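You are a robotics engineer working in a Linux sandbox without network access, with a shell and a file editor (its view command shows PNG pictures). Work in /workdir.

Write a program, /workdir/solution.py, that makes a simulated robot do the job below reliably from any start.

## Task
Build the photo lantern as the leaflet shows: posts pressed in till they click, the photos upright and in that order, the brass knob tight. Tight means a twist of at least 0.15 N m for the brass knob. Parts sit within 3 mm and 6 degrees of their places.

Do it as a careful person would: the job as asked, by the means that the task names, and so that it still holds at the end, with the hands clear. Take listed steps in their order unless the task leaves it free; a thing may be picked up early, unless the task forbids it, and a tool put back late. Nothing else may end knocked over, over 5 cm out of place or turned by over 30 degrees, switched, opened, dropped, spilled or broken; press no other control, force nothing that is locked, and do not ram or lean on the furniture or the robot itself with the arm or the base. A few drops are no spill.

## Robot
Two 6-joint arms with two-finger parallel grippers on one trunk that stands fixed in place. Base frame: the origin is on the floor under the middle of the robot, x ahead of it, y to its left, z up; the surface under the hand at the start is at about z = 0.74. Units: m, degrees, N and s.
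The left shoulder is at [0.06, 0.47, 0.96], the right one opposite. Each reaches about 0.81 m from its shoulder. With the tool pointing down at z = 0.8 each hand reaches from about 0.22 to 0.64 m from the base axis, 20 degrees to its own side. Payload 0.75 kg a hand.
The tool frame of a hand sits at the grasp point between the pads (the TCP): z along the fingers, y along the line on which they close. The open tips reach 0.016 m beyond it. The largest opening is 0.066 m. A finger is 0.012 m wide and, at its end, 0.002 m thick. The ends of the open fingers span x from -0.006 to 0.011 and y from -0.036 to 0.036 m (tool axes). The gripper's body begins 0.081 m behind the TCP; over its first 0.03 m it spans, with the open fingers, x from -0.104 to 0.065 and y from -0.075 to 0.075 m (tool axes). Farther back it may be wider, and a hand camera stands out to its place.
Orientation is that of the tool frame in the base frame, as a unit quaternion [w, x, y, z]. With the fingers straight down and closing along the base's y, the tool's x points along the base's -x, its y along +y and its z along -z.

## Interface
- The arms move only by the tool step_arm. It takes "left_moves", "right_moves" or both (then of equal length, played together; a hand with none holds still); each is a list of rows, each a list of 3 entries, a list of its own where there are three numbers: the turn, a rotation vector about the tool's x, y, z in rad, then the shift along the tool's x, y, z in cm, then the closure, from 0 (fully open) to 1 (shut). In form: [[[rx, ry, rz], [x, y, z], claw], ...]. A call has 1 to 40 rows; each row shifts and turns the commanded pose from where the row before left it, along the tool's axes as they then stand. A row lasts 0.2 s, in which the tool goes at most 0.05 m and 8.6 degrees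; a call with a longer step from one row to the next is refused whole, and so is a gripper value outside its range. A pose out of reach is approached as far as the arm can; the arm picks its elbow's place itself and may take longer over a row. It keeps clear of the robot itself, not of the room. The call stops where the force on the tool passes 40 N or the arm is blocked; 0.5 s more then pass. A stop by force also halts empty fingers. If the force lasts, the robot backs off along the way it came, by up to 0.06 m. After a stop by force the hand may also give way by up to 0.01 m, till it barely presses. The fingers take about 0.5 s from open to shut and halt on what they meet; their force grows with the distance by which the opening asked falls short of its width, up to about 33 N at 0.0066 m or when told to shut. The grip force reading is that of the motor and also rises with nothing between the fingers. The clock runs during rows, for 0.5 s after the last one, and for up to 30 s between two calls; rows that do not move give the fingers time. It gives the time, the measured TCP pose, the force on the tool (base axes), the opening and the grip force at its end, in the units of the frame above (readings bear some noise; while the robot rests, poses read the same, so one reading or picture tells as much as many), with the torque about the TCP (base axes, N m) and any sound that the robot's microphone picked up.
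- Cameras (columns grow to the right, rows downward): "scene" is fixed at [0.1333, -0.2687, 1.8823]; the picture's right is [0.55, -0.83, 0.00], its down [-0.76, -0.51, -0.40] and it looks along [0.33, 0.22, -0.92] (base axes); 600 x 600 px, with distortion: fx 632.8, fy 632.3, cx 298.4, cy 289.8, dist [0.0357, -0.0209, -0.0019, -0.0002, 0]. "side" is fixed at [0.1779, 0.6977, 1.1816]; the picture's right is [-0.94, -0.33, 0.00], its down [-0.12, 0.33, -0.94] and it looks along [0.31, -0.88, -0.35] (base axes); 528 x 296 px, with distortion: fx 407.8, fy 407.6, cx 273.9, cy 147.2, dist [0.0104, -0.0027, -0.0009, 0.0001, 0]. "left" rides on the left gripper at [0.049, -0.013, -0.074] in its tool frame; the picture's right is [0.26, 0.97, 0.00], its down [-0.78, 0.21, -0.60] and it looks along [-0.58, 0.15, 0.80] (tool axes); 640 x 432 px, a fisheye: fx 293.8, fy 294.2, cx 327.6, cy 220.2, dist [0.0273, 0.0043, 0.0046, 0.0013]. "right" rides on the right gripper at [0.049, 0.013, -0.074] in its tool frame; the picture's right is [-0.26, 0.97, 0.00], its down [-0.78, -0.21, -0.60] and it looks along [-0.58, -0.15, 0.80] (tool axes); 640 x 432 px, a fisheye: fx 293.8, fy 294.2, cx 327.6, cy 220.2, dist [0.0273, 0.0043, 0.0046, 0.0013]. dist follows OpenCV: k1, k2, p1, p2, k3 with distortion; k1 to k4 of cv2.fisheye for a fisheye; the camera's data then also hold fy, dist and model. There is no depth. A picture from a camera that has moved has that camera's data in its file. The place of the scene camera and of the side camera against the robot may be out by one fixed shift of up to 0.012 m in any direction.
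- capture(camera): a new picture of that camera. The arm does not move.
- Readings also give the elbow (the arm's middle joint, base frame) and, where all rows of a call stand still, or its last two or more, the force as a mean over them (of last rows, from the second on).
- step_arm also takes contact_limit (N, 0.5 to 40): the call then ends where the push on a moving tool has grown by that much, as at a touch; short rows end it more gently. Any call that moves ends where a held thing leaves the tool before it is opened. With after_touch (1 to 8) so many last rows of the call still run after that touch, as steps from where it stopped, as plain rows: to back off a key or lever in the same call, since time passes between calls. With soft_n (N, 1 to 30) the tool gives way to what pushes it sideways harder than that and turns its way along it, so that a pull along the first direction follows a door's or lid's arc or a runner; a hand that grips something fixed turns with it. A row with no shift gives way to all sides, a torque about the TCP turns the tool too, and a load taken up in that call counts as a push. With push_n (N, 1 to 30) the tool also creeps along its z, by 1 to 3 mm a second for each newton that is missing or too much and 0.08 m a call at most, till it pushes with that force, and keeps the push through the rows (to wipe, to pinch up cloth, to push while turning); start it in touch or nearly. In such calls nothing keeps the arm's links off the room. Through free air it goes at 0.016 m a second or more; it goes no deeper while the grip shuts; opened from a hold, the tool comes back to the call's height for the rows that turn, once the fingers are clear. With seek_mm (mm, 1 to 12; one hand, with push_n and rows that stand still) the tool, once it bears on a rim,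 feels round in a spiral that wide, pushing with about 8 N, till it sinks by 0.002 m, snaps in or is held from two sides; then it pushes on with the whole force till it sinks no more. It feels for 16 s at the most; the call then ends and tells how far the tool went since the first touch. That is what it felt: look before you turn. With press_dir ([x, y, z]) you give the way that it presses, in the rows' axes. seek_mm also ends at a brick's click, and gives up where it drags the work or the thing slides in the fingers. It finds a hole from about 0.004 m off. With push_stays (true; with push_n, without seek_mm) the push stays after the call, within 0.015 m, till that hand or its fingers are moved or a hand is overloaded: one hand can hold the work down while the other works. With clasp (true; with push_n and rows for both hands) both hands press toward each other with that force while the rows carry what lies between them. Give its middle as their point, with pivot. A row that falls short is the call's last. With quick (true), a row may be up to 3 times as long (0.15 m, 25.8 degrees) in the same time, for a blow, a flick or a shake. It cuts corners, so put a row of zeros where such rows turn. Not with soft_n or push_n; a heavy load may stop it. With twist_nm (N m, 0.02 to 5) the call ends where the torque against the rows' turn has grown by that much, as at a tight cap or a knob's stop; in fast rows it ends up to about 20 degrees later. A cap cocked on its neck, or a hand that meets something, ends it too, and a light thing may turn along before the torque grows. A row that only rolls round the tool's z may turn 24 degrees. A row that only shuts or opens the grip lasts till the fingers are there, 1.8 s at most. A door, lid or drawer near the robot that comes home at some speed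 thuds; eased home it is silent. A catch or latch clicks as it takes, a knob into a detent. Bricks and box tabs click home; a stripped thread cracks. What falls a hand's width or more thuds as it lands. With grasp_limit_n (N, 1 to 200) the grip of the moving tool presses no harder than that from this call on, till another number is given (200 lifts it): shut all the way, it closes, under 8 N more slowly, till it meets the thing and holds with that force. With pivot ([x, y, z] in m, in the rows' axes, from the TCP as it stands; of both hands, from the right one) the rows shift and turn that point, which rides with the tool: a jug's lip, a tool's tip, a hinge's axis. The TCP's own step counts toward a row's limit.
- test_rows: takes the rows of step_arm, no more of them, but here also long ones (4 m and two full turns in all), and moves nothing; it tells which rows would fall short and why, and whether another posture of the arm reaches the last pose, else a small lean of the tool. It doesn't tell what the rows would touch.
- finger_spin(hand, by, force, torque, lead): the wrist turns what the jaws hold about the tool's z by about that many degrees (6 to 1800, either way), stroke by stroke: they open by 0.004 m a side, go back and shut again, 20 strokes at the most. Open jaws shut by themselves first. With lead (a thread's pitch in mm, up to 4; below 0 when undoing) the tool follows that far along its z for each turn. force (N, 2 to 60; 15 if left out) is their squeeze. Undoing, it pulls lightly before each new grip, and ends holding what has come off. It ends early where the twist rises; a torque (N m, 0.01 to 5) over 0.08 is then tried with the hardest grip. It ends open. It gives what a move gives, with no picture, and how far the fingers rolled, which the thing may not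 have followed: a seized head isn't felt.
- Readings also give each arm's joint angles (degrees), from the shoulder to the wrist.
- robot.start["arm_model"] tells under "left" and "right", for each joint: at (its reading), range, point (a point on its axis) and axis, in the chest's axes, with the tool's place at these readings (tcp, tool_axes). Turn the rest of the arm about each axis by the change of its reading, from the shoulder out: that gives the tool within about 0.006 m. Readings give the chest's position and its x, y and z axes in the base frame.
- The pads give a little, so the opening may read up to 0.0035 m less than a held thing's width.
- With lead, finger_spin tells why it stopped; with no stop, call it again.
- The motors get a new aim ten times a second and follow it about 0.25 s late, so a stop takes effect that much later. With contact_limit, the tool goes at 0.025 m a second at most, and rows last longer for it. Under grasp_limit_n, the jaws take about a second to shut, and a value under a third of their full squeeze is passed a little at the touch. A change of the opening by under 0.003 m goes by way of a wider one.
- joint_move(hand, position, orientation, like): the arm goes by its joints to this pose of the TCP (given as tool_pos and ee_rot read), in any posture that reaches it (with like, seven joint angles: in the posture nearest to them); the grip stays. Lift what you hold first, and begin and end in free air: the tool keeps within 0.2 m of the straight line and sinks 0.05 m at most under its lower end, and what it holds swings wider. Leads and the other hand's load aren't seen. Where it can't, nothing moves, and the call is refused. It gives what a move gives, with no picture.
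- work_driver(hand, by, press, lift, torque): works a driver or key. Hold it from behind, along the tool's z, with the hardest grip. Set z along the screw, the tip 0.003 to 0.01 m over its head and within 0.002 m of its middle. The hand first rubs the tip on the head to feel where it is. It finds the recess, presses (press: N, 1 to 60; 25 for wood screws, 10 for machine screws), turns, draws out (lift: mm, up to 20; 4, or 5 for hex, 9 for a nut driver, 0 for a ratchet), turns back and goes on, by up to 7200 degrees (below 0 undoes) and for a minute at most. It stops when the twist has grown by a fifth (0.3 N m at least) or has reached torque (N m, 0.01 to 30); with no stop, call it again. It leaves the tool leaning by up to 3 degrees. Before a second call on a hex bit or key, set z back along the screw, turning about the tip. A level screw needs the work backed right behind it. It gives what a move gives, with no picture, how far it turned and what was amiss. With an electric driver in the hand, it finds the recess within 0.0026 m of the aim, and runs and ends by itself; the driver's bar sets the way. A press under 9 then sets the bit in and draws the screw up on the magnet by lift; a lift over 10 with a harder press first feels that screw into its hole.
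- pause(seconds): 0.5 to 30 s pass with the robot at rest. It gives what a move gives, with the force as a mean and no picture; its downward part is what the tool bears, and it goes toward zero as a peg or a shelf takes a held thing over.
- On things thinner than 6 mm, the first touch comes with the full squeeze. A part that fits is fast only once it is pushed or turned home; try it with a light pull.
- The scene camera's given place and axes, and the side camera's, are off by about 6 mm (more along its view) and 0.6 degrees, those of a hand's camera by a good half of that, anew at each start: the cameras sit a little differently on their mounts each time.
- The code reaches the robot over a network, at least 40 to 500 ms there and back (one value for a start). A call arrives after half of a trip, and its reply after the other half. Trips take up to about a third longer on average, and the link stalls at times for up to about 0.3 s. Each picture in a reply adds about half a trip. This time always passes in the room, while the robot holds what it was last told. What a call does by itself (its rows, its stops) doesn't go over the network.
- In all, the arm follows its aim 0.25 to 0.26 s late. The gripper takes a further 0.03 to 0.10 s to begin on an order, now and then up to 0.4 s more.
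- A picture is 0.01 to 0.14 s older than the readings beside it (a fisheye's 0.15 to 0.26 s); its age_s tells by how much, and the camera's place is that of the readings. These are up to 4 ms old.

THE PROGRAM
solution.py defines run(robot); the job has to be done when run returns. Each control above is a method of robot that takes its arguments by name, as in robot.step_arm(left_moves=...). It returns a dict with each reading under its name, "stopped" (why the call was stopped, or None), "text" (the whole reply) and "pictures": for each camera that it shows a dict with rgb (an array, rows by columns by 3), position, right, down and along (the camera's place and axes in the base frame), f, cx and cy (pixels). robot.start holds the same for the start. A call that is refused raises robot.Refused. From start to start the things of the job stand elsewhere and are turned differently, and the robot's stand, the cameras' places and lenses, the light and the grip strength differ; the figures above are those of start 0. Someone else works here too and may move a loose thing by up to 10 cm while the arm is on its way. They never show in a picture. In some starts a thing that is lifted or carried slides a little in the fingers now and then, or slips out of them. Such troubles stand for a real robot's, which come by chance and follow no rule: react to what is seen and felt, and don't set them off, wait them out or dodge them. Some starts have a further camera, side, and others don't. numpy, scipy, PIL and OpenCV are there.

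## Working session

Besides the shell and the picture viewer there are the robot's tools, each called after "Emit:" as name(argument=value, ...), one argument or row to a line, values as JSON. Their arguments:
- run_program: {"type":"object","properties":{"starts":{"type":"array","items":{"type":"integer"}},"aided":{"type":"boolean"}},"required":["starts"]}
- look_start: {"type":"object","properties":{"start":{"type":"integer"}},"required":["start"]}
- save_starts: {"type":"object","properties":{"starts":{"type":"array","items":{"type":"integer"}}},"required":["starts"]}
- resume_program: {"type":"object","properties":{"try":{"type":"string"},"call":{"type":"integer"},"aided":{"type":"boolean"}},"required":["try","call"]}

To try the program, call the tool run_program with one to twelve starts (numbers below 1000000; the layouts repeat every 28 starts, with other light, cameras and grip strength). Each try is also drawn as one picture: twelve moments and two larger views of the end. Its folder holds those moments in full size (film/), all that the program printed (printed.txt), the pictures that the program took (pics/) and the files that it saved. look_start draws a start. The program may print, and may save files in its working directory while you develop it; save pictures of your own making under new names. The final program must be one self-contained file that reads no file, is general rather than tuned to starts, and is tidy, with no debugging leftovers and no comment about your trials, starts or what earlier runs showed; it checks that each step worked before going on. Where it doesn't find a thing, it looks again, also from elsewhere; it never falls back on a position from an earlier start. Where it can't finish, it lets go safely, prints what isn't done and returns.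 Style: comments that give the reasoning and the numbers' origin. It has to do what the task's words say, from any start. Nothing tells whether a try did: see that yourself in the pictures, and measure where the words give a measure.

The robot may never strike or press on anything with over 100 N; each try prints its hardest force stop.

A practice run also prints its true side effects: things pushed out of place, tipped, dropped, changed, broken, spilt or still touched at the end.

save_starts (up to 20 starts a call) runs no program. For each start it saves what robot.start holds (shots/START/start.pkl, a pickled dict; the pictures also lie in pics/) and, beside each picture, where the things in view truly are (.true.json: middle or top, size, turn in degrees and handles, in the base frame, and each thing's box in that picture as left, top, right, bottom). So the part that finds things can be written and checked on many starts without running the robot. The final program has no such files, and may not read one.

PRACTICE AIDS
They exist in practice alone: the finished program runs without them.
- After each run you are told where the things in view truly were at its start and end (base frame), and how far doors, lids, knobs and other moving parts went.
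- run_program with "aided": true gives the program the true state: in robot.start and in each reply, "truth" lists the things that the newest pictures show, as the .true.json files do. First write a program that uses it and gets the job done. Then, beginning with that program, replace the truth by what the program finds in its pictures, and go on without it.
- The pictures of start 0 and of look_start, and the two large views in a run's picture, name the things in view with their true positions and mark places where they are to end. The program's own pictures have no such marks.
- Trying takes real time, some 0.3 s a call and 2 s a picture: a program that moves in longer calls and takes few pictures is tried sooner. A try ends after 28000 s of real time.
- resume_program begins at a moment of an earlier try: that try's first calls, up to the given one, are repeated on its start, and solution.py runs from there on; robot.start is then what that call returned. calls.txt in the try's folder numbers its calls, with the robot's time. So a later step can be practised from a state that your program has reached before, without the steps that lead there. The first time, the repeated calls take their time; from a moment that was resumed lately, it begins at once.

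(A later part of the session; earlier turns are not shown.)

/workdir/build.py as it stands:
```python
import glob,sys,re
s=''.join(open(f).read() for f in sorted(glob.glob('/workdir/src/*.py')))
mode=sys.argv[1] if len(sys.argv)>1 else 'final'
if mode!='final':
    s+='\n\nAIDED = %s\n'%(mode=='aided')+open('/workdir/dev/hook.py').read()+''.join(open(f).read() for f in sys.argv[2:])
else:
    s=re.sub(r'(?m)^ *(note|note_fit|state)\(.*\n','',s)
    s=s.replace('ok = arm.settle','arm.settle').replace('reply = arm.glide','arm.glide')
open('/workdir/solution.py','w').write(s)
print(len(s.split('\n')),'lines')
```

```bash
cd /workdir && cat src/35_kit.py src/70_plan.py
```

```text
DOWN = np.diag([-1.0, 1, -1])  # the tool's axes with the fingers straight down
TIP = np.array([4, 0, 16]) * MM  # between the fingers' ends, which are what touches a part
LYING = spread((0.3, 0.3, 0.03), (0.03, 0.03, 0.2))  # what a part that lies flat may have stirred between two looks
STANDING = spread((0.2, 0.2, 0.05), 0.15)            # the same for one that stands loose in a hole or slot
SEEN = 0.33  # the share of a thing's edges that a picture meets: 0.5 to 0.8 where it is, under 0.3 where it isn't
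SIDES = [upright(0, 0, 0, i * 90 * DEG) @ pose((CORNER * MM, 0, BASE_TOP * MM)) for i in range(4)]

# Each part's tones less the board's (see tones), and how much they vary, from pictures under many lights.
WALNUT = (-0.6, 0.5, -0.07), (0.35, 0.13, 0.04)
TONES = {"base": WALNUT, "deck": WALNUT, "post": ((-0.95, 0.52, -0.06), (0.4, 0.13, 0.04)),
         "roof": ((-0.7, 0.03, -0.055), (0.3, 0.08, 0.025)), "votive": ((0.35, 0.18, 0.0), (0.3, 0.11, 0.04)),
         "cowl": ((0.2, 0.85, 0.19), (0.3, 0.4, 0.11)), "knob": ((-0.05, 0.83, 0.18), (0.4, 0.3, 0.07)),
         "green photo": ((-0.36, 0.28, 0.3), (0.3, 0.25, 0.17)), "blue photo": ((-0.3, -0.35, -0.06), (0.3, 0.3, 0.04)),
         "orange photo": ((-0.35, 0.85, -0.01), (0.3, 0.35, 0.05)), "white photo": ((0.1, 0.12, -0.02), (0.3, 0.08, 0.025))}


class Hold:
    """A way to hold a part: the fingertips at a point (mm), the hand leaning back from it by pitch (degrees)."""

    def __init__(self, point, pitch, cost, heading=0):
        axes = turn(heading * DEG * Z) @ turn(-pitch * DEG * Y) @ DOWN
        self.tool, self.cost = pose(np.array(point) * MM, axes) @ pose(-TIP), cost


def low_hold(lowest, pitch, x=0.0, y=0.0):
    """A hold in which the lower corner of the 10 mm wide fingertip is at this height."""
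    return Hold((x, y, lowest + 5 * abs(np.sin(pitch * DEG))), pitch, pitch / 60)


class Part(Thing):
    def __init__(self, name, shape, width, ways, holds, level=0, entry=0, clear=0):
        """width: between the fingers. ways: in how many ways round it looks the same. level: its seat's height.

        It first meets the lantern at entry over its seat, and can come in from the side at clear. All in mm.
        """
        super().__init__(name, shape, np.eye(4), spread(1, 1))
        self.width, self.entry, self.clear = width * MM, entry * MM, clear * MM
        self.holds = self.fitting_holds = holds
        self.turns = np.array([upright(0, 0, 0, i * 2 * np.pi / ways) for i in range(ways)])
        self.seat = pose(level * MM * Z)  # its pose against the base when built in
        self.tone, self.stir, self.faint = TONES[name], LYING, SEEN
        self.approach = 50 * MM  # the hand comes and goes this far along its fingers
        self.drops = (0.0,)  # heights over its seat at which it may be let go
        self.lost = True    # not seen yet, or no longer seen where it was
        self.source = None  # where it was last taken from

    def lies(self):
        """Its axes for all the ways in which it may lie loose, in steps of 7.5 degrees."""
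        return [turn(yaw * DEG * Z) for yaw in np.arange(0, 360 / len(self.turns) if len(self.turns) <= 4 else 1, 7.5)]


class Kit:
    def __init__(self):
        self.board = Thing("board", board_shape(), np.eye(4))
        self.leaflet = Thing("leaflet", leaflet_shape(), np.eye(4))
        leans = 0, 10, 20, 30, 40, 48, 55  # flatter still, and the hand's camera would touch the board
        # The base is wider than the hand opens: one finger goes into its recess, the other outside.
        self.base = Part("base", base_shape(), 39, 4,
                         [low_hold(RECESS_FLOOR + 0.5, p, 2, y) for p in leans[1:] for y in (-40.5, 40.5)])
        # A hand that leans by about 30 degrees sees the foot of the post that it holds.
        holds, shape = [Hold((0, 0, 72), p, ((p - 27) / 15) ** 2) for p in range(20, 55, 5)], post_shape()
        self.posts = [Part("post", shape, 20, 4, holds, BASE_TOP, TENON, TENON + 15) for _ in RACK_PLACES]
        holds = [low_hold(39, 5, 1)] + [low_hold(34, p) for p in (0, 15, 30, 45, 60, 72)]
        self.votive = Part("votive", votive_shape(), 40, 24, holds, RECESS_FLOOR, BASE_TOP - RECESS_FLOOR, PEG_TOP + 16)
        self.votive.fitting_holds = holds[:1]  # only so do the fingers pass between the posts
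        # A far photo needs a flat hand near its corner. That hand would meet the posts, so it lets go early.
        holds = [Hold((0, 0, 88), p, (p / 50) ** 2, 90) for p in range(10, 46, 7)]
        holds += [Hold((0, -aside, 88), p, (p / 50) ** 2 + aside / 12 + 2, 90) for aside in (12, 24) for p in (45, 55, 65)]
        shape = photo_shape()
        self.photos = [Part(colour + " photo", shape, 4, 2, holds, BASE_TOP, POST_TOP, PEG_TOP + 12)
                       for colour in ("green", "blue", "orange", "white")]  # in the leaflet's order
        level = BASE_TOP + POST_TOP
        holds = [Hold((0, 0, 27), p, p / 60) for p in leans]
        self.deck = Part("deck", deck_shape(), 20, 4, holds, level, PEG_TOP - POST_TOP, 25)
        level, stud = level + DECK_TOP, STUD_TOP - DECK_TOP  # how far the stud still stands out
        holds = [low_hold(24, p) for p in leans]
        self.roof = Part("roof", roof_shape(), 38, 4, holds, level, BLOCK_TOP - DECK_TOP, stud + 14)
        level, stud = level + ROOF_TOP, stud - ROOF_TOP
        self.cowl = Part("cowl", cowl_shape(), 50.5, 24, [low_hold(1.8, p) for p in leans], level, stud, stud + 14)
        level, stud = level + COWL_TOP, stud - COWL_TOP
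        self.knob = Part("knob", knob_shape(), 25, 24, [low_hold(4, p) for p in leans], level, stud, stud + 14)
        self.knob.fitting_holds = self.knob.holds[:1]  # only an upright hand can roll it round
        self.knob.approach = 33 * MM  # up there, every millimetre of reach counts

        for part in self.posts + self.photos:
            part.stir = STANDING
        for photo in self.photos:
            photo.drops = 0.0, 20 * MM  # the grooves guide it
        self.cowl.faint = self.knob.faint = 0.24  # polished brass has soft edges
        self.parts = [self.base, *self.posts, self.votive, *self.photos, self.deck, self.roof, self.cowl, self.knob]
        self.strewn = [self.deck, self.roof, self.cowl, self.knob, self.votive]  # these have no stand or rack

    def give_seats(self, corners, first_side):
        """The photos follow each other anticlockwise, seen from above."""
        for post, corner in zip(self.posts, corners):
            post.seat = pose(corner)
        for i, photo in enumerate(self.photos):
            photo.seat = SIDES[(first_side + i) % 4]


# ---------------------------------------------------------------------------
# Planning: which hand holds a part how, where to build, and where to put a part aside
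# ---------------------------------------------------------------------------

LOOSE = 8 * MM  # the fingers open this much wider than a part to let go of it
RELAY = 2.5     # the cost of putting a part down and taking it up again


def opening(part):
    return min(OPEN, part.width + 22 * MM)


def cheapest(choices):
    return min(choices, key=lambda choice: choice[0])


def routes(takes, ends):
    """What a part's way costs: direct, with a change of hold, and from one hand to the other by way of the board.

    takes and ends are the costs at its two ends, by arm and hold.
    """
    return (takes + ends).min(), (takes.min(1) + ends.min(1)).min() + RELAY, takes.min() + ends.min() + 2.5 * RELAY


def facing(arm, part, at, grasp):
    """The part's ways round at that pose; first those in which the hand leans toward its shoulder."""
    toward = (arm.shoulder - at[:3, 3]) * (1, 1, 0)
    return part.turns[np.argsort(-(at @ part.turns @ grasp)[:, :3, 0] @ toward)]


class Planner(Bench):
    def effort(self, arm, part, tool, lift, width, limit=np.inf):
        """How awkward it is to have the hand at a part, also so much higher, and to come and go along the fingers."""
        poses, strain = (shifted(tool, lift * Z), tool, tool @ pose(-part.approach * Z)), 0.0
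        for at in poses:
            strain = max(strain, arm.strain(at))
            if strain >= limit:
                return np.inf
        *fingers, palm = arm.hand(tool, width)
        ground = min(*map(self.height, fingers), self.height(palm) - 5 * MM)
        room = min(self.room(arm, at, width, (part,), 15 * MM) for at in poses)
        if ground < -1.5 * MM or room <= 0:
            return np.inf
        return strain + 2 * (1 - room / (15 * MM)) ** 2 + MARGINAL * (ground < 0.5 * MM or room < 2 * MM)

    def best_grasp(self, arm, part, hold):
        """The cost of taking the part so from its best side, and the grasp: the tool's pose against the part."""
        best, lift = (np.inf, None), self.lift_for(part)
        for grasp in facing(arm, part, part.pose, hold.tool) @ hold.tool:
            best = cheapest([best, (self.effort(arm, part, part.pose @ grasp, lift, opening(part), best[0]), grasp)])
        return best[0] + hold.cost, best[1]

    def best_end(self, arm, part, grasp, place, clear):
        """The cost, the way round and the drop that are best for bringing the part to a place in this grasp."""
        best = np.inf, None, None
        for drop, way in itertools.product(part.drops, facing(arm, part, place, grasp)):
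            cost = self.effort(arm, part, shifted(place @ way @ grasp, drop * Z), clear - drop, part.width + LOOSE, best[0])
            best = cheapest([best, (cost + drop / (10 * MM), way, drop)])
        return best

    def off_seat(self, part):
        """Where the part is against its seat, in the base's axes."""
        return (inverse(self.base.pose) @ part.pose)[:3, 3] - part.seat[:3, 3]

    def lift_for(self, part):
        """How far the part has to rise before it can go sideways."""
        off = self.off_seat(part)
        return max(LIFT, part.clear - off[2]) if norm(off[:2]) < 20 * MM else LIFT

    # -- Tables of costs, by arm and hold

    def table(self, part, cost):
        return np.array([[cost(arm, hold) for hold in part.holds] for arm in self.arms])

    def takes(self, part):
        return self.table(part, lambda arm, hold: self.best_grasp(arm, part, hold)[0])

    def ends(self, part, place=None):
        """For putting the part down at a place, or else for building it in."""
        at, clear = (self.base.pose @ part.seat, part.clear) if place is None else (place, LIFT)
        return self.table(part, lambda arm, hold: self.best_end(arm, part, hold.tool, at, clear)[0]
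                          if place is not None or hold in part.fitting_holds else np.inf)

    def rough(self, part, at, holds):
        """A quick estimate that counts only the reach."""
        return self.table(part, lambda arm, hold: arm.strain(at @ facing(arm, part, at, hold.tool)[0] @ hold.tool)
                          if hold in holds else np.inf)

    def rough_ends(self, part, seat):
        return self.rough(part, shifted(seat, (part.clear + 20 * MM) * Z), part.fitting_holds)

    def choose(self, part, costs):
        """The arm and grasp for the cheapest entry."""
        if costs.min() == np.inf:
            raise Trouble(f"no hand can bring the {part.name} there")
        i, j = np.unravel_index(costs.argmin(), costs.shape)
        return self.arms[i], self.best_grasp(self.arms[i], part, part.holds[j])[1]

    @contextlib.contextmanager
    def when_due(self, part, spot=np.eye(4)):
        """Imagines the bench at this part's turn, with the lantern at that spot (or out of the way)."""
        kept = [other.own for other in self.parts]
        for earlier in self.parts[:self.parts.index(part)]:
            earlier.pose = spot @ earlier.seat
        try:
            yield
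        finally:
            for other, own in zip(self.parts, kept):
                other.own = own

    def free_places(self, part, path):
        """Where the part could lie, clear of the base along its path, and the room round it there.

        These are on the board, or in line with it near its ends, where parts of the kit may lie anyway.
        """
        others = [self.board, self.leaflet, *(other for other in self.parts if other is not part)]
        others += [self.base.at(at) for at in path]
        half = part.shape.box[1][0] + 8 * MM
        for x, y in itertools.product(np.arange(-0.15, 0.151, 0.025), np.arange(-0.5, 0.501, 0.025)):
            if abs(x) + half < BOARD_HALF[0] * MM and abs(abs(y) - BOARD_HALF[1] * MM) > half:
                at = laid(part.shape, self.board.pose @ pose((x, y, 0)), self.board)
                room = min(part.at(at).distance(other, 40 * MM) for other in others)
                if room > 15 * MM:
                    yield at, room

    def best_place(self, part, path):
        """The free place from which the part is best built in, with the lantern at the path's end."""
        takes = self.takes(part)
        with self.when_due(part, path[-1]):
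            ends = self.ends(part)
        guesses = []
        for at, room in self.free_places(part, path):
            there = self.rough(part, shifted(at, part.approach * Z), part.holds)
            extra = 2 * norm(gap(at, part.pose)[:2]) - room / (40 * MM)
            guesses.append(((takes + there).min() + min(routes(there, ends)[:2]) + extra, extra, at))
        best, tried = (np.inf, None), [part.pose]
        for guess, cost, at in sorted(guesses, key=lambda guess: guess[0]):
            if guess + 0.7 < best[0] and min(norm(at[:2, 3] - other[:2, 3]) for other in tried) > 30 * MM:
                tried.append(at)
                cost += (takes + self.ends(part, at)).min()
                if cost < best[0]:
                    with self.when_due(part, path[-1]):
                        part.pose = at
                        best = cheapest([best, (cost + min(routes(self.takes(part), ends)[:2]), at)])
        note("   place cost", round(best[0], 1), len(tried))
        return best[1]

    # -- Where to build. Both hands reach over the lantern only in a small patch in front of the robot.

    def takes_when_due(self, parts):
        takes = {}
        for part in parts:
            with self.when_due(part):
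                takes[part] = self.takes(part)
        return takes

    def photo_cost(self, spot, takes):
        """The cost of putting in all photos with the base there, and the best side for the first."""
        ends = [self.rough_ends(self.photos[0], spot @ side) for side in SIDES]
        return min((sum((takes[photo] + ends[(first + i) % 4]).min() for i, photo in enumerate(self.photos)), first)
                   for first in range(4))

    def spots(self):
        """Costs and poses of the spots on the board to build at, the best first."""
        post = self.posts[0]
        takes = self.takes_when_due([post, *self.photos, *self.strewn])
        note("TAKES", {p.name[:3]: round(float(t.min()), 1) for p, t in takes.items() if t.min() > 2})

        @functools.cache
        def other_cost(x, y):
            middle = upright(x, y, BOARD_Z)
            corners = carry(middle, np.array(square(CORNER, BASE_TOP)) * MM)
            cost = max((takes[post] + self.rough_ends(post, pose(corner))).min() for corner in corners)
            for part in self.strewn:  # one that is out of reach for now mustn't rule out every spot
                cost += min(routes(np.minimum(takes[part], 3 * MARGINAL), self.rough_ends(part, middle @ part.seat)))
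            return cost

        nearest = max(0.32, self.board.pose[0, 3] - (BOARD_HALF[0] - 71) * MM)
        places = itertools.product(nearest + np.arange(4) * 0.012, np.arange(-0.072, 0.073, 0.012), np.arange(-42, 43, 7))
        spots = []
        for spot in (self.base.pose, *(upright(x, y, BOARD_Z, yaw * DEG) for x, y, yaw in places)):
            cost = other_cost(*spot[:2, 3]) + (spot is not self.base.pose)
            if cost < np.inf and norm(beyond_board(self.board, carry(spot, np.array(square(56, 0)) * MM))).max() == 0:
                spots.append((cost + self.photo_cost(spot, takes)[0], spot))
        return sorted(spots, key=lambda spot: spot[0])

    def slide_to(self, spot):
        """The cost, the base's poses and the parts in the way, for the best way to slide the base to the spot."""
        start = np.r_[self.base.pose[:2, 3], BOARD_Z, yaw_of(self.base.pose)]
        change = np.r_[spot[:3, 3], yaw_of(spot)] - start
        change[3] = wrap(change[3], 90 * DEG)
        count = int((norm(change[:2]) + 0.08 * abs(change[3])) / 0.03) + 2
        best = np.inf, None, None
        for (x, y), yaw in itertools.product(((0.5, 0.5), (0, 1), (1, 0)), (0.5, 0, 1)):
            via = start + change * (x, y, 0, yaw)
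            path = [upright(*at) for at in (*np.linspace(start, via, count), *np.linspace(via, start + change, count)[1:])]

            def meets(thing):
                wanted = min(12 * MM, self.base.distance(thing, 15 * MM) - 3 * MM)
                return any(self.base.at(at).distance(thing, wanted) < wanted for at in path)

            if not any(map(meets, (self.board, *self.posts, *self.photos))):
                blockers = [part for part in self.strewn if meets(part)]
                best = cheapest([best, (RELAY * len(blockers) + 0.1 * abs(x - y), path, blockers)])
        return best

    def plan_slide(self):
        """The base's path to the best spot, and the parts that are in its way."""
        best = np.inf, None, None
        for cost, spot in self.spots()[:40]:
            if cost < best[0]:
                more, path, blockers = self.slide_to(spot)
                best = cheapest([best, (cost + more, path, blockers)])
        note("SPOT", round(best[0], 2), best[1] and ((best[1][-1][:2, 3] / MM).round(), round(wrap(yaw_of(best[1][-1]) / DEG, 90)), [p.name for p in best[2]]))
        if best[0] == np.inf:
            raise Trouble("the base can't be brought within reach of both hands")
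        return best[1:]

    def sliding_grasp(self, path):
        """The arm and grasp that are best to slide the base along the path."""
        best = np.inf, None, None
        for arm, hold, way in itertools.product(self.arms, self.base.holds, self.base.turns):
            cost, grasp = hold.cost, way @ hold.tool
            for at in (path[-1], *path[:-1:2]):
                if cost < best[0]:
                    cost = max(cost, hold.cost + self.effort(arm, self.base, at @ grasp, 0, opening(self.base)))
            best = cheapest([best, (cost, arm, grasp)])
        if best[0] == np.inf:
            raise Trouble("no hand can slide the base")
        return best[1:]
```

```bash
cd /workdir && cat src/40_vision.py src/45_finder.py
```

```text
# ---------------------------------------------------------------------------
# Fitting shapes to the edges in a picture
# ---------------------------------------------------------------------------

PIXEL_SHIFT = -0.5  # the given centre counts from a pixel's corner, OpenCV from its middle
GAMMA = 1.5       # pixel values to this power are about proportional to light
BINS = 12         # directions that edges are sorted into for the coarse search
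SPACING = 4.0     # px between the points at which an edge is measured
EDGE_NOISE = 1.5  # px; several times the scatter of one point, as neighbours err together


def contrast(change):
    """The size of a change of red, green and blue. Hue counts more, as shadows have none."""
    return np.sqrt(change.mean(-1) ** 2 + 3 * change.var(-1))


def camera_pose(picture):
    axes = np.c_[picture["right"], picture["down"], picture["along"]]
    return pose(picture["position"], Rotation.from_matrix(axes).as_matrix())


class View:
    """One picture. The camera sits at anchor @ mount; fits move the anchor."""

    def __init__(self, picture, anchor, mount=np.eye(4)):
        self.rgb = np.asarray(picture["rgb"])
        self.fisheye = picture.get("model") == "fisheye"
        self.focal = np.array([picture["f"], picture.get("fy", picture["f"])])
        self.centre = np.array([picture["cx"], picture["cy"]]) + PIXEL_SHIFT
        self.dist = np.r_[picture.get("dist", []), np.zeros(5)]
        self.anchor, self.mount = anchor, mount
        self.riders = []  # things that hide the view and move with it, in the anchor's frame
        self.image = cv2.GaussianBlur(self.rgb.astype(np.float32), (0, 0), 0.7)
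        self.light = cv2.GaussianBlur((self.rgb.astype(np.float32) / 255) ** GAMMA, (0, 0), 0.7)
        self._maps = {}

    @property
    def camera(self):
        return self.anchor @ self.mount

    def project(self, points):
        x, y, z = np.moveaxis(carry(inverse(self.camera), points), -1, 0)
        k = self.dist
        if self.fisheye:
            r = np.hypot(x, y) + 1e-12
            angle = np.minimum(np.arctan2(r, z), 1.6)
            s = angle ** 2
            scale = angle * (1 + s * (k[0] + s * (k[1] + s * (k[2] + s * k[3])))) / r
            u, v = x * scale, y * scale
        else:
            x, y = np.clip(x / np.maximum(z, 1e-3), -1.2, 1.2), np.clip(y / np.maximum(z, 1e-3), -1.2, 1.2)
            s = x * x + y * y
            scale = 1 + s * (k[0] + s * (k[1] + s * k[4]))
            u = x * scale + 2 * k[2] * x * y + k[3] * (s + 2 * x * x)
            v = y * scale + k[2] * (s + 2 * y * y) + 2 * k[3] * x * y
        return np.stack([u, v], -1) * self.focal + self.centre

    def inside(self, pixels, border=4):
        size = np.array(self.rgb.shape[1::-1])
        ok = ((pixels > border) & (pixels < size - 1 - border)).all(-1)
        if self.fisheye:  # the lens draws a disc of 1.14 focal lengths
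            ok &= norm(pixels - self.centre) < 1.14 * self.focal[0] - 2 * border
        return ok

    def sample(self, image, pixels):
        pixels = pixels.astype(np.float32)
        return cv2.remap(image, pixels[..., 0], pixels[..., 1], cv2.INTER_LINEAR, borderMode=cv2.BORDER_REPLICATE)

    def with_riders(self, things):
        return [*things, *(rider.at(self.anchor @ rider.pose) for rider in self.riders)]

    def hidden(self, points, things):
        eye = self.camera[:3, 3]
        rays = (points - eye) / norm(points - eye)[:, None]
        out = np.zeros(len(points), bool)
        for thing in self.with_riders(things):
            back = inverse(thing.pose)
            for solid in thing.shape.solids:
                to = carry(thing.pose, solid.middle) - eye
                near = np.flatnonzero(~out & (to @ to - (rays @ to) ** 2 < (solid.radius + 3 * abs(thing.margin)) ** 2))
                if len(near):
                    out[near] = solid.hides(carry(back, eye), carry(back, points[near]), thing.margin)
        return out

    def covered(self, things):
        """Which pixels the things and the riders cover."""
        mask = np.zeros(self.rgb.shape[:2], np.uint8)
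        for thing in self.with_riders(things):
            for solid in thing.shape.solids:
                points = carry(thing.pose, solid.skin)
                points = points[carry(inverse(self.camera), points)[:, 2] > 0]
                if len(points) > 2:
                    cv2.fillConvexPoly(mask, cv2.convexHull(self.project(points).round().astype(np.int32)), 1)
        return mask > 0

    def marks(self, things, others=(), spacing=SPACING):
        """Points on the edges that the things show, evenly spaced in the picture."""
        eye = self.camera[:3, 3]
        rows = []
        for number, thing in enumerate(things):
            own = thing.shape.seen_from(carry(inverse(thing.pose), eye))
            rows.append(np.c_[carry(thing.pose, own[:, :3]), own[:, 3:6] @ thing.pose[:3, :3].T,
                              own[:, 6:8], own[:, 8] + 10000 * number, np.full(len(own), number)])
        rows = np.concatenate(rows)
        rows = rows[self.inside(self.project(rows[:, :3]))]
        rows = rows[~self.hidden(rows[:, :3], [*things, *others])]
        pixels = self.project(rows[:, :3])
        along = self.project(rows[:, :3] + 1e-5 * rows[:, 3:6]) - pixels
        length = norm(along) * rows[:, 6] / 1e-5
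        across = along[:, ::-1] * (1, -1) / (norm(along)[:, None] + 1e-12)
        keep = np.flatnonzero(np.diff(np.floor(np.cumsum(np.r_[0, length]) / spacing)))
        weight = np.ones(len(keep))
        if len(rows) > 12 and len(keep):
            # Two edges that run side by side within the blur can't be told apart.
            distance, other = cKDTree(pixels).query(pixels[keep], 12)
            parallel = abs(np.einsum("ij,ikj->ik", across[keep], across[other])) > 0.8
            weight[((distance < 2.6) & parallel & (rows[other, 8] != rows[keep, 8:9])).any(1)] = 0.2
        return Marks(rows[keep, :3], pixels[keep], across[keep], rows[keep, 7].astype(int),
                     rows[keep, 9].astype(int), weight)

    def motion(self, marks, origin):
        """How the marks' pixels move with a change of pose about origin: n x 2 x 6."""
        shift = np.stack([self.project(marks.points + 1e-5 * axis) - marks.pixels for axis in np.eye(3)], -1) / 1e-5
        return np.concatenate([shift, np.cross((marks.points - origin)[:, None], shift)], -1)

    def peaks(self, marks, reach):
        """Where edges cross each mark's normal (px) and how clear each is (0 to 1)."""
        steps = np.arange(-reach - 4, reach + 5.0)
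        middle = marks.pixels[:, None] + steps[:, None] * marks.across[:, None]
        along = (marks.across[:, ::-1] * (1, -1))[:, None]
        light = np.mean([self.sample(self.light, middle + t * along) for t in (-2, -1, 0, 1, 2)], 0)
        profile = 255 * light ** (1 / GAMMA)
        # The lens blurs light, not pixel values, so an edge lies where the light changes fastest.
        response, slope = contrast(light[:, 4:-2] - light[:, 2:-4]), (profile[:, 4:-2] - profile[:, 2:-4]) / 2
        size = contrast(slope)
        clear = size ** 2 / (size ** 2 + 3.0 * size + 2.0 ** 2)
        clear[(marks.kind == HOLE)[:, None] & (slope.mean(-1) > 0)] = 0
        lines = marks.kind == LINE
        grey = profile[lines].mean(-1)
        before, after = grey[:, 3:-3] - grey[:, :-6], grey[:, 3:-3] - grey[:, 6:]
        height = np.maximum(np.minimum(before, after), 0)
        response[lines], clear[lines] = before + after, height ** 2 / (height ** 2 + 3.5 ** 2)
        a, b, c = response[:, :-2], response[:, 1:-1], response[:, 2:]
        top = (b > a) & (b >= c)
        fine = np.where(top, (a - c) / np.minimum(2 * (a - 2 * b + c), -1e-6), 0)
        return steps[4:-4] + fine, np.where(top, clear[:, 1:-1], 0)

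    def edge_maps(self, blur):
        """For each direction, how near a step (first BINS maps) or a pale line (the others) is."""
        if not self._maps:
            self._maps[0] = self._thin_edges()
        if blur not in self._maps:
            near = [cv2.GaussianBlur(m, (0, 0), blur) * (2.5 * blur) for m in self._maps[0]]
            self._maps[blur] = np.minimum(near, 1).astype(np.float16)
        return self._maps[blur]

    def _thin_edges(self):
        dx, dy = (cv2.Sobel(self.image, -1, *order, scale=1 / 8) for order in ((1, 0), (0, 1)))
        grey = self.image.mean(-1)
        grid = np.stack(np.meshgrid(np.arange(grey.shape[1]), np.arange(grey.shape[0])), -1).astype(np.float32)
        u, v = np.meshgrid(np.arange(-7, 8), np.arange(-7, 8))
        steps, lines, thin_steps, thin_lines = [], [], [], []
        for angle in np.arange(BINS) * np.pi / BINS:
            c, s = np.float32(np.cos(angle)), np.float32(np.sin(angle))

            def smear(image, length):
                kernel = np.exp(-(u * c + v * s) ** 2 / 0.5 - (v * c - u * s) ** 2 / (2 * length ** 2))
                return cv2.filter2D(image, -1, (kernel / kernel.sum()).astype(np.float32))

            def beside(image, distance):
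                return np.maximum(*(self.sample(image, grid + np.array([c, s]) * d) for d in (distance, -distance)))

            step = contrast(smear(dx * c + dy * s, 1.5))
            long = smear(grey, 3.5)
            line = np.maximum(long - beside(long, 3), 0)
            steps.append(step)
            lines.append(line)
            thin_steps.append((step >= beside(step, 1)) * step ** 2 / (step ** 2 + 3.0 * step + 3.0 ** 2))
            thin_lines.append((line >= beside(line, 1)) * line ** 2 / (line ** 2 + 3.0 ** 2))
        # An edge counts only in the directions that lie within about 20 degrees of its own.
        return np.concatenate([np.array(thin_steps) * (np.array(steps) > 0.9 * np.max(steps, 0)),
                               np.array(thin_lines) * (np.array(lines) > 0.6 * np.max(lines, 0))])

    def edge_score(self, marks, pixels, blur):
        """How near the marks come to edges of their direction, for each set of pixels that they might have."""
        maps = self.edge_maps(blur)
        layer = np.round(np.arctan2(marks.across[:, 1], marks.across[:, 0]) * BINS / np.pi).astype(int) % BINS
        u, v = (np.clip(pixels[..., i] + 0.5, 0, maps.shape[2 - i] - 1).astype(int) for i in (0, 1))
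        return maps[layer + BINS * (marks.kind == LINE), v, u].astype(np.float32) @ marks.weight / (marks.weight.sum() + 1)

    def search(self, marks, origin, cov, count=6, budget=12000):
        """The changes of pose, within cov, that best lay the marks on edges."""
        if len(marks.points) < 8:
            return [np.zeros(6)]
        marks = marks.thinned(300)
        root = np.linalg.cholesky(cov + 1e-14 * np.eye(6))
        motion = self.motion(marks, origin)
        # Try the directions that move the picture most, in steps of equally many pixels.
        _, size, ways = np.linalg.svd((motion @ root).reshape(-1, 6) / np.sqrt(len(motion)), full_matrices=False)
        step = 3.0
        while np.prod(2 * np.floor(3 * size / step) + 1) > 2 * budget:
            step *= 1.1
        ranges = [np.arange(-n, n + 1) * step / (s + 1e-9) for s, n in zip(size, np.floor(3 * size / step))]
        sigmas = np.stack(np.meshgrid(*ranges), -1).reshape(-1, 6)
        sigmas = sigmas[norm(sigmas) < 3.3]
        changes = sigmas @ ways @ root.T
        score = [self.edge_score(marks, marks.pixels + np.tensordot(some, motion, (1, 2)), 2 if step < 5 else 3)
                 for some in np.array_split(changes, len(changes) // 2000 + 1)]
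        score = np.concatenate(score) * (1 - 0.01 * norm(sigmas) ** 2)
        best = []
        while len(best) < count and score.max() > 0:
            top = score.argmax()
            best.append(changes[top])
            score[norm((sigmas - sigmas[top]) * size) < 1.8 * step] = 0
        return best or [np.zeros(6)]

    def fit(self, things, priors, others=(), reaches=(8, 3)):
        """Moves the things in priors (or this view, if it is a key) until the edges match.

        priors maps each to its expected pose and that pose's covariance. Returns
        a Fit: the covariances afterwards and how well each thing's edges were met.
        """
        keys = list(priors)
        stiffness = np.zeros((6 * len(keys),) * 2)
        for i, key in enumerate(keys):
            stiffness[6 * i:6 * i + 6, 6 * i:6 * i + 6] = np.linalg.inv(priors[key][1] + 1e-12 * np.eye(6))
        total, met, marks = stiffness, np.zeros(0), None
        for reach in reaches:
            marks = self.marks(things, others)
            met = np.zeros(len(marks.points))
            if len(marks.points) < 4:
                break
            places, clear = self.peaks(marks, reach)
            now = [key.anchor if key is self else key.pose for key in keys]
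            strayed = np.concatenate([gap(at, priors[key][0]) for key, at in zip(keys, now)])
            columns = []
            for key, at in zip(keys, now):
                moved = np.array([-1 if key is self else key in (thing, thing.carrier) for thing in things])[marks.owner]
                columns.append(np.einsum("i,ij,ijk->ik", moved, marks.across, self.motion(marks, at[:3, 3])))
            jacobian = np.concatenate(columns, 1)
            change = np.zeros(len(strayed))
            # Each mark is drawn to the edges near it, in a window that narrows step by step.
            for window in np.r_[np.geomspace(0.6 * reach, 0.8, 10), 0.8, 0.8]:
                pull = clear * np.exp(-0.5 * ((places - (jacobian @ change)[:, None]) / window) ** 2)
                met = pull.sum(1)
                aim = (pull * places).sum(1) / (met + 1e-9)
                weight = marks.weight * met / (met + 0.3) / (EDGE_NOISE * max(1, window / 1.5)) ** 2
                total = jacobian.T @ (weight[:, None] * jacobian) + stiffness
                change = np.linalg.solve(total, jacobian.T @ (weight * aim) - stiffness @ strayed)
            for i, (key, at) in enumerate(zip(keys, now)):
                setattr(key, "anchor" if key is self else "pose", nudged(at, change[6 * i:6 * i + 6]))
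        cov = np.linalg.inv(total)
        return Fit({key: cov[6 * i:6 * i + 6, 6 * i:6 * i + 6] for i, key in enumerate(keys)},
                   {thing: marks.weight[marks.owner == i].sum() for i, thing in enumerate(things)},
                   {thing: (marks.weight * met)[marks.owner == i].sum() for i, thing in enumerate(things)})

    def find_self(self, things, cov, others=()):
        """Fits this view to things whose poses are known, from the most promising beginnings."""
        expected, tries = self.anchor, []
        for change in self.search(self.marks(things, others), expected[:3, 3], cov, budget=30000):
            self.anchor = nudged(expected, -change)
            tries.append((self.fit(things, {self: (expected, cov)}, others), self.anchor))
        fit, self.anchor = max(tries, key=lambda found: found[0].share())
        return fit

    def find_thing(self, things, cov, others=(), count=6):
        """Fits the first thing, which lies within cov of its pose and carries the rest, to this view."""
        thing = things[0]
        expected, tries = thing.pose, []
        for change in [np.zeros(6)] + self.search(self.marks(things, others), expected[:3, 3], cov, count):
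            thing.pose = nudged(expected, change)
            tries.append((self.fit(things, {thing: (expected, cov)}, others, (6, 4, 3)), thing.pose))
        fit, thing.pose = max(tries, key=lambda found: found[0].share())
        return fit

    def track(self, things, stirred, moved, others):
        """Follows a thing that has most likely only stirred, but may have moved (two covariances)."""
        thing, best = things[0], None
        expected = thing.pose
        for change in (stirred, moved, 6 * moved):
            thing.pose = expected
            fit = self.find_thing(things, thing.cov + change, others, 4)
            if not best or fit.share() > best[0].share() + 0.05:
                best = fit, thing.pose
            elif best[0].share() > 0.45:
                break
        fit, thing.pose = best
        return fit


class Marks:
    def __init__(self, points, pixels, across, kind, owner, weight):
        self.points, self.pixels, self.across = points, pixels, across
        self.kind, self.owner, self.weight = kind, owner, weight

    def thinned(self, most):
        which = np.linspace(0, len(self.points) - 1, min(len(self.points), most)).astype(int)
        return Marks(*(value[which] for value in vars(self).values()))


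class Fit:
    def __init__(self, cov, shown, met):
        self.cov, self.shown, self.met = cov, shown, met

    def share(self, *things):
        """How much of the things' edges (of all, if none is named) lies on edges of the picture."""
        things = things or self.shown
        return sum(self.met[t] for t in things) / (sum(self.shown[t] for t in things) + 4)


# ---------------------------------------------------------------------------
# Finding things anywhere in a picture: colour proposes places, edges decide
# ---------------------------------------------------------------------------

def tones(rgb):
    """Lightness, red against blue and green against both. Being logarithms, a colour cast only shifts them."""
    return np.log(rgb + 8) @ np.array([[1 / 3, 1, -0.5], [1 / 3, 0, 1], [1 / 3, -1, -0.5]], np.float32)


def table_grid(step, z):
    """Points over all the table that the arms can reach, rows along x."""
    x, y = np.meshgrid(np.arange(0.1, 0.9, step), np.arange(-0.8, 0.8, step), indexing="ij")
    return np.stack([x, y, np.full_like(x, z)], -1)


def find_board(view, board, riders, blinds):
    """The board is a bluish oblong on warm wood. What stands on it tells which way round it lies."""
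    step = 5 * MM
    grid = table_grid(step, BOARD_Z)
    pixels = view.project(grid)
    light, warmth, _ = np.moveaxis(tones(view.sample(view.image, pixels)), -1, 0)
    seen = view.inside(pixels) & (light > np.percentile(light, 75) - 0.9)  # the robot and the floor are darker
    cool, warm = np.percentile(warmth[seen], (5, 70))
    bluish = (np.clip((cool + warm - 2 * warmth) / (warm - cool + 1e-6), -1, 1) * seen).astype(np.float32)
    reach = np.arange(-85, 86) * step
    offsets = np.stack(np.meshgrid(reach, reach, 0, indexing="ij"), -1)[:, :, 0]
    guesses = []
    for yaw in np.arange(-90, 90, 3) * DEG:
        beyond = (abs(offsets @ turn(yaw * Z))[..., :2] - np.array(BOARD_HALF) * MM).max(-1)
        kernel = (beyond < 0) * np.where(beyond > -0.03, 1, 0.3) - ((beyond > 0) & (beyond < 0.03))
        score = cv2.filter2D(bluish, -1, kernel.astype(np.float32), borderType=cv2.BORDER_CONSTANT)
        guesses.append((score.max(), yaw, *grid.reshape(-1, 3)[score.argmax()]))
    _, yaw, *place = max(guesses)
    tries = []
    for way in (0, np.pi):
        board.pose = upright(*place, yaw + way)
        fit = view.find_thing([board, *riders], spread((8, 8, 12), (0.5, 0.5, 1.5)), blinds)
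        tries.append((fit.share(), board.pose))
    share, found = max(tries, key=lambda found: found[0])
    # The board lies level on the table: whatever else was seen is the camera's error.
    board.pose = upright(*found[:2, 3], BOARD_Z, yaw_of(found))
    view.anchor = board.pose @ inverse(found) @ view.anchor
    return share


def tones_against_board(view, board, others):
    """The picture's tones less the board's, which takes out the light's and the camera's colour."""
    points = carry(board.pose, np.random.default_rng(0).uniform(-1, 1, (1500, 3)) * (*BOARD_HALF, 0) * MM)
    points = points[view.inside(view.project(points))]
    points = points[~view.hidden(points, others)]
    picture = tones(view.image)
    if len(points) < 10:
        return None
    return picture - np.median(view.sample(picture, view.project(points)[None])[0], 0)


def find_leaflet(view, leaflet, board, others):
    """It stands about 0.3 m behind the board's middle line, anywhere along it."""
    tries = []
    for along in np.arange(-0.3, 0.31, 0.06):
        leaflet.pose = board.pose @ pose((0.3, along, TABLE_Z - BOARD_Z))
        fit = view.find_thing([leaflet], spread((12, 15, 1), (0.2, 0.2, 3)), others, 2)
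        tries.append((fit.share(), leaflet.pose))
    share, leaflet.pose = max(tries, key=lambda found: found[0])
    return share


def beyond_board(board, points):
    """The level vectors from the nearest point of the board to these points."""
    own = carry(inverse(board.pose), points) * (1, 1, 0)
    half = np.array([*BOARD_HALF, 0]) * MM
    return (own - np.clip(own, -half, half)) @ board.pose[:3, :3].T


def laid(shape, at, board):
    """That pose let down on the board or on the table, or tilted across the board's edge."""
    skin = shape.skin @ at[:3, :3].T
    low = skin[:, 2].min()
    out = beyond_board(board, at[:3, 3])
    if norm(out) == 0:
        return pose((*at[:2, 3], BOARD_Z - low), at[:3, :3])
    foot = skin[skin[:, 2] < low + MM] @ out / norm(out)
    if norm(out) + foot.min() > 0:
        return pose((*at[:2, 3], TABLE_Z - low), at[:3, :3])
    slope = (BOARD_Z - TABLE_Z) / (norm(out) + foot.max())
    axes = turn(np.cross(Z, out) / norm(out) * np.arctan(slope)) @ at[:3, :3]
    return pose((*at[:2, 3], BOARD_Z - low - slope * norm(out)), axes)


def likeness(colours, part):
    return np.exp(-0.5 * (((colours - part.tone[0]) / part.tone[1]) ** 2).mean(-1))


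def find_part(view, part, board, others, likely=()):
    """Looks for the part at likely poses, and all over and round the board. Returns a score and the pose."""
    best = 0.0, None
    colours = tones_against_board(view, board, others)
    if colours is None:
        return best
    alike = likeness(colours, part)
    alike = np.where(view.covered([board, *others]), np.minimum(alike, 0.3), alike)

    def colour_score(points):
        pixels = view.project(points)
        flat = pixels.reshape(-1, 2).astype(int).clip(0, np.array(alike.shape[::-1]) - 1)
        return (alike[flat[:, 1], flat[:, 0]].reshape(pixels.shape[:-1]) * view.inside(pixels)).mean(-1)

    # Cells of 10 mm are sifted by colour, and those that pass are searched for edges in steps of 2.5 mm.
    cells = table_grid(10 * MM, BOARD_Z).reshape(-1, 3)
    out = norm(beyond_board(board, cells))
    cells[out > 0, 2] = TABLE_Z
    cells = cells[(out < 0.22) & view.inside(view.project(cells))]
    fine = np.array(list(itertools.product((-3.75, -1.25, 1.25, 3.75), repeat=2))) @ (X, Y) * MM
    guesses = []
    for axes in part.lies():
        rise = -(part.shape.skin @ axes[2]).min() * Z
        colour = colour_score(cells[:, None] + rise + part.shape.core @ axes.T)
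        passed = np.flatnonzero(colour > max(0.2, 0.6 * colour.max(initial=0)))
        tiles = np.floor(cells[passed, :2] / 0.06) @ (1, 1000)
        for tile in np.unique(tiles):
            chosen = passed[tiles == tile]
            middle = cells[chosen].mean(0) + rise
            marks = view.marks([part.at(pose(middle, axes))], spacing=2).thinned(60)
            places = (cells[chosen, None] + rise + fine).reshape(-1, 3)
            pixels = view.project(marks.points + (places - middle)[:, None])
            score = view.edge_score(marks, pixels, 2) * np.repeat(colour[chosen], len(fine)) ** 0.5
            guesses.append((score.max(), pose(places[score.argmax()], axes)))
    guesses = [at for _, at in sorted(guesses, key=lambda guess: -guess[0])[:10]]
    for number, at in enumerate([*likely, *guesses]):
        stand_in = part.at(at)
        for _ in range(2):
            if number >= len(likely):
                stand_in.pose = laid(part.shape, pose(stand_in.pose[:3, 3], at[:3, :3]), board)
            fit = view.fit([stand_in], {stand_in: (stand_in.pose, loosely(stand_in.pose))}, [board, *others], (6, 3))
        score = fit.share() * colour_score(carry(stand_in.pose, part.shape.core)) ** 0.5
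        if score > best[0] and (number < len(likely) or not any(stand_in.overlaps(other) for other in (board, *others))):
            best = score, stand_in.pose
    return best


def loosely(at):
    """The covariance of a pose that is only roughly known. What lies level stays level."""
    level = abs(at[2, :3]).max() > np.cos(1.5 * DEG)
    return spread((4, 4, 0.1), (0.1, 0.1, 5)) if level else spread((4, 4, 1), (2, 2, 5))


def find_lantern(view, things, others):
    """Looks for the base, with what is built on it, round its last place. Returns a score and the pose."""
    base, tries = things[0], []
    last = base.pose
    for yaw in np.arange(-45, 45, 15) * DEG:
        base.pose = upright(*last[:2, 3], BOARD_Z, yaw_of(last) + yaw)
        tries.append((view.find_thing(things, spread((40, 40, 0.1), (0.1, 0.1, 4)), others, 3).share(), base.pose))
    base.pose = last
    return max(tries, key=lambda found: found[0])


def name_photos(views, photos, board, others):
    """The frames differ only in colour: swaps their poses, so that each photo stands where its colour is."""
    votes = np.zeros((len(photos),) * 2)
    for view in views:
        colours = tones_against_board(view, board, others)
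        for i, frame in enumerate(photos):
            points = carry(frame.pose, frame.shape.core)
            points = points[view.inside(view.project(points))]
            points = points[~view.hidden(points, [other for other in others if other is not frame])]
            if len(points) and colours is not None:
                seen = view.sample(colours, view.project(points)[None])
                votes[:, i] += [likeness(seen, photo).sum() for photo in photos]
    order = max(itertools.permutations(range(len(photos))), key=lambda order: np.trace(votes[:, order]))
    for photo, at in zip(photos, [photos[i].pose for i in order]):
        photo.pose = at
```

```bash
cd /workdir && cat dev/hook.py dev/sol.py dev/show.py dev/resume.py dev/tk.py dev/ed.py; python3 build.py dev
```

```text
# ===== DEV HOOK =====
import pickle, time, traceback, os
np.set_printoptions(precision=2, suppress=True, linewidth=200)
cv2.setNumThreads(1)
LOOKS, CALLS = [], []


class Spy:
    def __init__(s, r):
        s.r, s.start, s.Refused, s.t, s.truth = r, r.start, r.Refused, 0, {}
        s.n = 0

    def __getattr__(s, name):
        def f(**k):
            o = getattr(s.r, name)(**k)
            s.n += 1
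            s.t = o.get('t', s.t)
            s.truth = o.get('truth', s.truth)
            CALLS.append((s.n, name, k, {a: b for a, b in o.items() if a != 'pictures'},
                          {c: {a: b for a, b in p.items() if a != 'rgb'} for c, p in o['pictures'].items()}))
            return o
        return f


def snapshot(b):
    keep = lambda o: {k: (b.parts.index(v) if isinstance(v, Part) else v) for k, v in vars(o).items()
                      if isinstance(v, (np.ndarray, float, int, bool, str, Part, type(None)))}
    return pickle.loads(pickle.dumps(dict(things=[keep(t) for t in [*b.parts, b.board, b.leaflet]], arms=[keep(a) for a in b.arms])))


def restore(b, s):
    for o, d in zip([*b.parts, b.board, b.leaflet, *b.arms], s['things'] + s['arms']):
        vars(o).update(d)
    for a in b.arms:
        a.load = None if a.load is None else b.parts[a.load]
    for p in b.parts:
        p.carrier = b.parts[p.carrier] if isinstance(p.carrier, int) else None


LOG = []


def note(*a):
    LOG.append(' '.join(str(x) for x in a))
    if ECHO:
        print(LOG[-1])


ECHO = False


FITS = []


def note_fit(fit, part=None):
    FITS.append(('%s=%.2f/%d' % (part.name[:3].upper(), fit.share(), sum(fit.shown.values()))) if part else '%.2f ' % fit.share() +
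                ' '.join('%s:%.2f/%d' % (t.name[:3], fit.share(t), fit.shown[t]) for t in fit.shown if fit.shown[t] > 25 and fit.share(t) < .4))


def state(tag, arm, seat, reply=None):
    low = pose(arm.load.shape.box[0][2] * Z)
    g = both(seat[:3, :3].T) @ gap(arm.load.pose @ low, seat @ low)
    note('   #%d' % arm.robot.n, tag, (g[:3] / MM).round(1), (g[3:] / DEG).round(1), arm.force,
         [l for l in reply["text"].split("\n") if not l.startswith(("left", "right", "chest", "t:"))] or '' if reply else "")


_look = Bench.look


def look(self, arm, *a, **k):
    before = snapshot(self); t0 = time.process_time(); tool = arm.tool; grip = arm.grip
    n = self.robot.n + 1
    FITS.clear()
    try:
        return _look(self, arm, *a, **k)
    finally:
        LOOKS.append((n, arm.side, before, snapshot(self)))
        g = gap(arm.tool, tool)
        slid = gap(pose(-TIP) @ arm.grip @ inverse(grip) @ pose(TIP), np.eye(4)) if arm.load else np.zeros(6)
        note('  #%d t%.0f look %s' % (n, self.robot.t, arm.side[0]), (g[:3] / MM).round(1), (g[3:] / DEG).round(1), ' '.join(FITS), '%.1fs' % (time.process_time() - t0),
             *(['SLID', (slid[:3] / MM).round(1), (slid[3:] / DEG).round(1)] if norm(slid[:3]) > 2 * MM or norm(slid[3:]) > 2.5 * DEG else []))


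Bench.look = look


def survey_truth(self):
    th = {}
    posts = []
    for t in self.robot.start['truth']:
        th[t['name'].split()[-1] if 'photo' not in t['name'] else t['name']] = t
    t = th['spring photo']; a = (t['yaw'] + 90) * DEG
    c = np.array(t['centre']) - turn(a * Z) @ [.0225, .15, 0]
    B = self.board.pose = upright(c[0], c[1], BOARD_Z, a)
    self.leaflet.pose = B @ pose((.304, 0, -.009))
    for p in self.parts:
        p.lost = False; p.cov = spread((1.5, 1.5, .1), (.1, .1, 1))
        if p.name in th:
            t = th[p.name]; p.pose = laid(p.shape, upright(*t['centre'][:2], t['foot_top_z'][0], (t['yaw'] + 90) * DEG), self.board)
    for p, at in zip(self.posts, RACK_PLACES):
        p.pose, p.cov = B @ pose(np.array(at) * MM), spread((.4, .4, .2), 1)
    for p, i in zip(self.photos, (0, 3, 1, 2)):
        p.pose, p.cov = B @ pose(np.array(STAND_PLACES[i]) * MM, turn(-3 * DEG * Y)), spread((.5, 1, .2), (.2, 1, .5))


if AIDED:
    Bench.survey = survey_truth
_run = run


def run(robot):
    t0 = time.time()
    try:
        _run(Spy(robot))
    except Exception:
        note('\n'.join(l[:200] for l in traceback.format_exc().split('\n') if '^^' not in l)); print(traceback.format_exc()[-150:])
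    open('log.txt', 'w').write('\n'.join(LOG) + '\n')
    pickle.dump((LOOKS, CALLS, {k: v for k, v in robot.start.items()}), open('rec.pkl', 'wb'))
    print('real %.0f cpu %.0f' % (time.time() - t0, time.process_time()))
"""Loads the sources and the hook; a fake robot for dry runs of planning."""
import glob,sys,pickle,json,time
sys.path.insert(0,'/workdir/dev')
from mont import mont,zoom
import tr
AIDED=False
for _f in sorted(glob.glob('/workdir/src/*.py'))+['/workdir/dev/hook.py']: exec(compile(open(_f).read(),_f,'exec'))
def draw(v,things,others=(),s=2,gamma=.7,spacing=4):
    im=cv2.resize((255*(v.rgb[...,::-1]/255.)**gamma).astype(np.uint8),None,fx=s,fy=s,interpolation=cv2.INTER_CUBIC)
    m=v.marks(things,others,spacing)
    for p,w in zip(m.pixels,m.weight): cv2.circle(im,tuple(np.round(((p+.5)*s-.5)*16).astype(int)),12,(0,0,255) if w>.5 else (0,255,255),-1,cv2.LINE_AA,4)
    return im
class Fake:
    """Kinematics with backlash only."""
    class Refused(Exception): pass
    def __init__(s,n):
        s.start=tr.start(n);th,p=tr.truth(n);s.start['truth']=list(th.values());s.arms={h:Arm(s,h) for h in('left','right')};s.t=0;s.n=0
        s.q={h:a.q for h,a in s.arms.items()};s.aim={h:a.chain(a.q+SAG)[2] for h,a in s.arms.items()};s.w={h:.066 for h in s.arms};s.hold=0.
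    def reply(s):
        o=dict(t=s.t,stopped=None,text='',pictures={})
        for h,a in s.arms.items():
            T=a.chain(s.q[h])[2]
            o.update({h+'_tool_pos':T[:3,3],h+'_ee_rot':np.roll(Rotation.from_matrix(T[:3,:3]).as_quat(),1),h+'_width':s.w[h],h+'_contact_force':[0,0,0],h+'_torque':[0,0,0],h+'_joint angles':np.insert(s.q[h]*a.signs/DEG,2,0)})
        return o
    def step_arm(s,**k):
        s.n+=1
        for h,a in s.arms.items():
            for r,p,c in k.get(h+'_moves',[]):
                assert norm(r)<8.6*DEG and norm(p)<5 and 0<=c<=1
                s.aim[h]=s.aim[h]@pose(np.array(p)/100,turn(r));qc=a.joints_for(s.aim[h])[0]-SAG;s.q[h]=np.clip(s.q[h],qc-FRICTION*1.1,qc+FRICTION*1.1);s.w[h]=max(.066*(1-c),s.hold);s.t+=.2
        s.t+=.7;return s.reply()
    def finger_spin(s,**k): return s.reply()
    def pause(s,**k): return s.reply()
class Replay:
    class Refused(Exception): pass
    def __init__(s,run):
        s.dir='/workdir/runs/'+run;s.looks,s.calls,s.start=pickle.load(open(s.dir+'/rec.pkl','rb'));s.t=0;s.n=0;s.calls={c[0]:c for c in s.calls}
        caps=[n for n in sorted(s.calls) if s.calls[n][1]=='capture'];s.files=dict(zip(caps[::-1],sorted(glob.glob(s.dir+'/pics/*.png'),key=lambda f:-int(f.split('/')[-1].split('_')[0]))))
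    def pause(s,**k):
        s.n+=1;return s.calls[s.n][3]
    def capture(s,camera):
        s.n+=1;p=dict(s.calls[s.n][4][camera]);p['rgb']=cv2.imread(s.files[s.n])[...,::-1].copy();return dict(pictures={camera:p})
def bench_for(robot):
    f=Arm.find_camera;Arm.find_camera=lambda s,p:1
    b=Builder(robot);Arm.find_camera=f;return b
"""show.py RUN:CALL[:before] ... -> tmp/a.png with the fitted edges drawn."""
from sol import *
import os
if os.path.exists('/workdir/tmp/a.png'): os.remove('/workdir/tmp/a.png')
ims=[];R={};args=[a for a in sys.argv[1:] if ':' in a];opt=[a for a in sys.argv[1:] if ':' not in a]
for a in args:
    run,n,*w=a.split(':');n=int(n)
    r=R[run]=R.get(run) or Replay(run);b=bench_for(r)
    n,side,before,after=min(r.looks,key=lambda l:abs(l[0]-n))
    restore(b,before if w else after);arm=getattr(b,side);r.n=n
    v=View(r.capture(side)['pictures'][side],arm.tool,arm.mount)
    v.riders=arm.hand(np.eye(4),arm.width,.2*MM)[:2]
    th=[b.board]+[p for p in b.parts if p.pose[2,3]>.5]
    im=draw(v,th,b.other(arm).body(),spacing=1e5 if 'raw' in opt else 6)
    ims.append(im[150:750,300:1000] if 'mid' in opt else im)
cols=1 if len(ims)==1 else 2 if len(ims)<5 else 3
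cv2.imwrite('/workdir/tmp/a.png',mont(ims,cols,min(1,1400/cols/ims[0].shape[1]),args))
"""resume.py RUN LOOKCALL 'code' [more RUN LOOKCALL pairs via comma] -> builds solution.py that restores the state before that look."""
from sol import *
import base64,zlib,os
states=[]
for run,n in zip(sys.argv[1].split(','),map(int,sys.argv[2].split(','))):
    r=Replay(run)
    snap=[l for l in r.looks if l[0]==n][0][2]
    st={k:v for k,v in r.start.items() if k not in('pictures','truth','text')}
    st['pictures']={c:{a:b for a,b in p.items() if a!='rgb'} for c,p in r.start['pictures'].items()}
    states.append((r.calls[n][3]['t'],n,st,snap))
blob=base64.b64encode(zlib.compress(pickle.dumps(states))).decode()
code=open(sys.argv[3]).read() if os.path.exists(sys.argv[3]) else sys.argv[3]
open('/workdir/tmp/res.py','w').write('''

import base64, zlib
def _run(robot):
    now = robot.start
    _, robot.n, robot.start, snap = min(pickle.loads(zlib.decompress(base64.b64decode(%r))), key=lambda s: abs(s[0] - now['t']))
    Arm.find_camera = lambda s, p: 1
    self = Builder(robot)
    restore(self, snap)
    exec(%r, dict(globals(), self=self, robot=robot))
'''%(blob,code))
os.system('cd /workdir && python3 build.py dev tmp/res.py')
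from sol import *
run,name,lo,hi=sys.argv[1],sys.argv[2],int(sys.argv[3]),int(sys.argv[4]);side=sys.argv[5] if len(sys.argv)>5 else 'right'
r=Replay(run)
for n in range(lo,hi+1):
    if n not in r.calls: break
    _,nm,k,o,_=r.calls[n]
    t=[(x['centre'],x['yaw'],x['tilt']) for x in o.get('truth') or [] if name in x['name']]
    print(n,nm,t,o.get(side+'_tool_pos'),o.get(side+'_contact_force'),o.get(side+'_torque'),o.get(side+'_width'),[l[:150] for l in o.get('text','').split('\n') if not l.startswith(('left','right','chest','t:','truth'))] if nm!='capture' else '')
def sub(f,a,b,c=1):
    f='/workdir/'+f;s=open(f).read(); assert a in s,(f,a); open(f,'w').write(s.replace(a,b) if c==0 else s.replace(a,b,c))
def between(f,a,b,new):
    f='/workdir/'+f;s=open(f).read(); i=s.index(a); j=s.index(b,i) if b else len(s); open(f,'w').write(s[:i]+new+s[j:])
2186 lines
```

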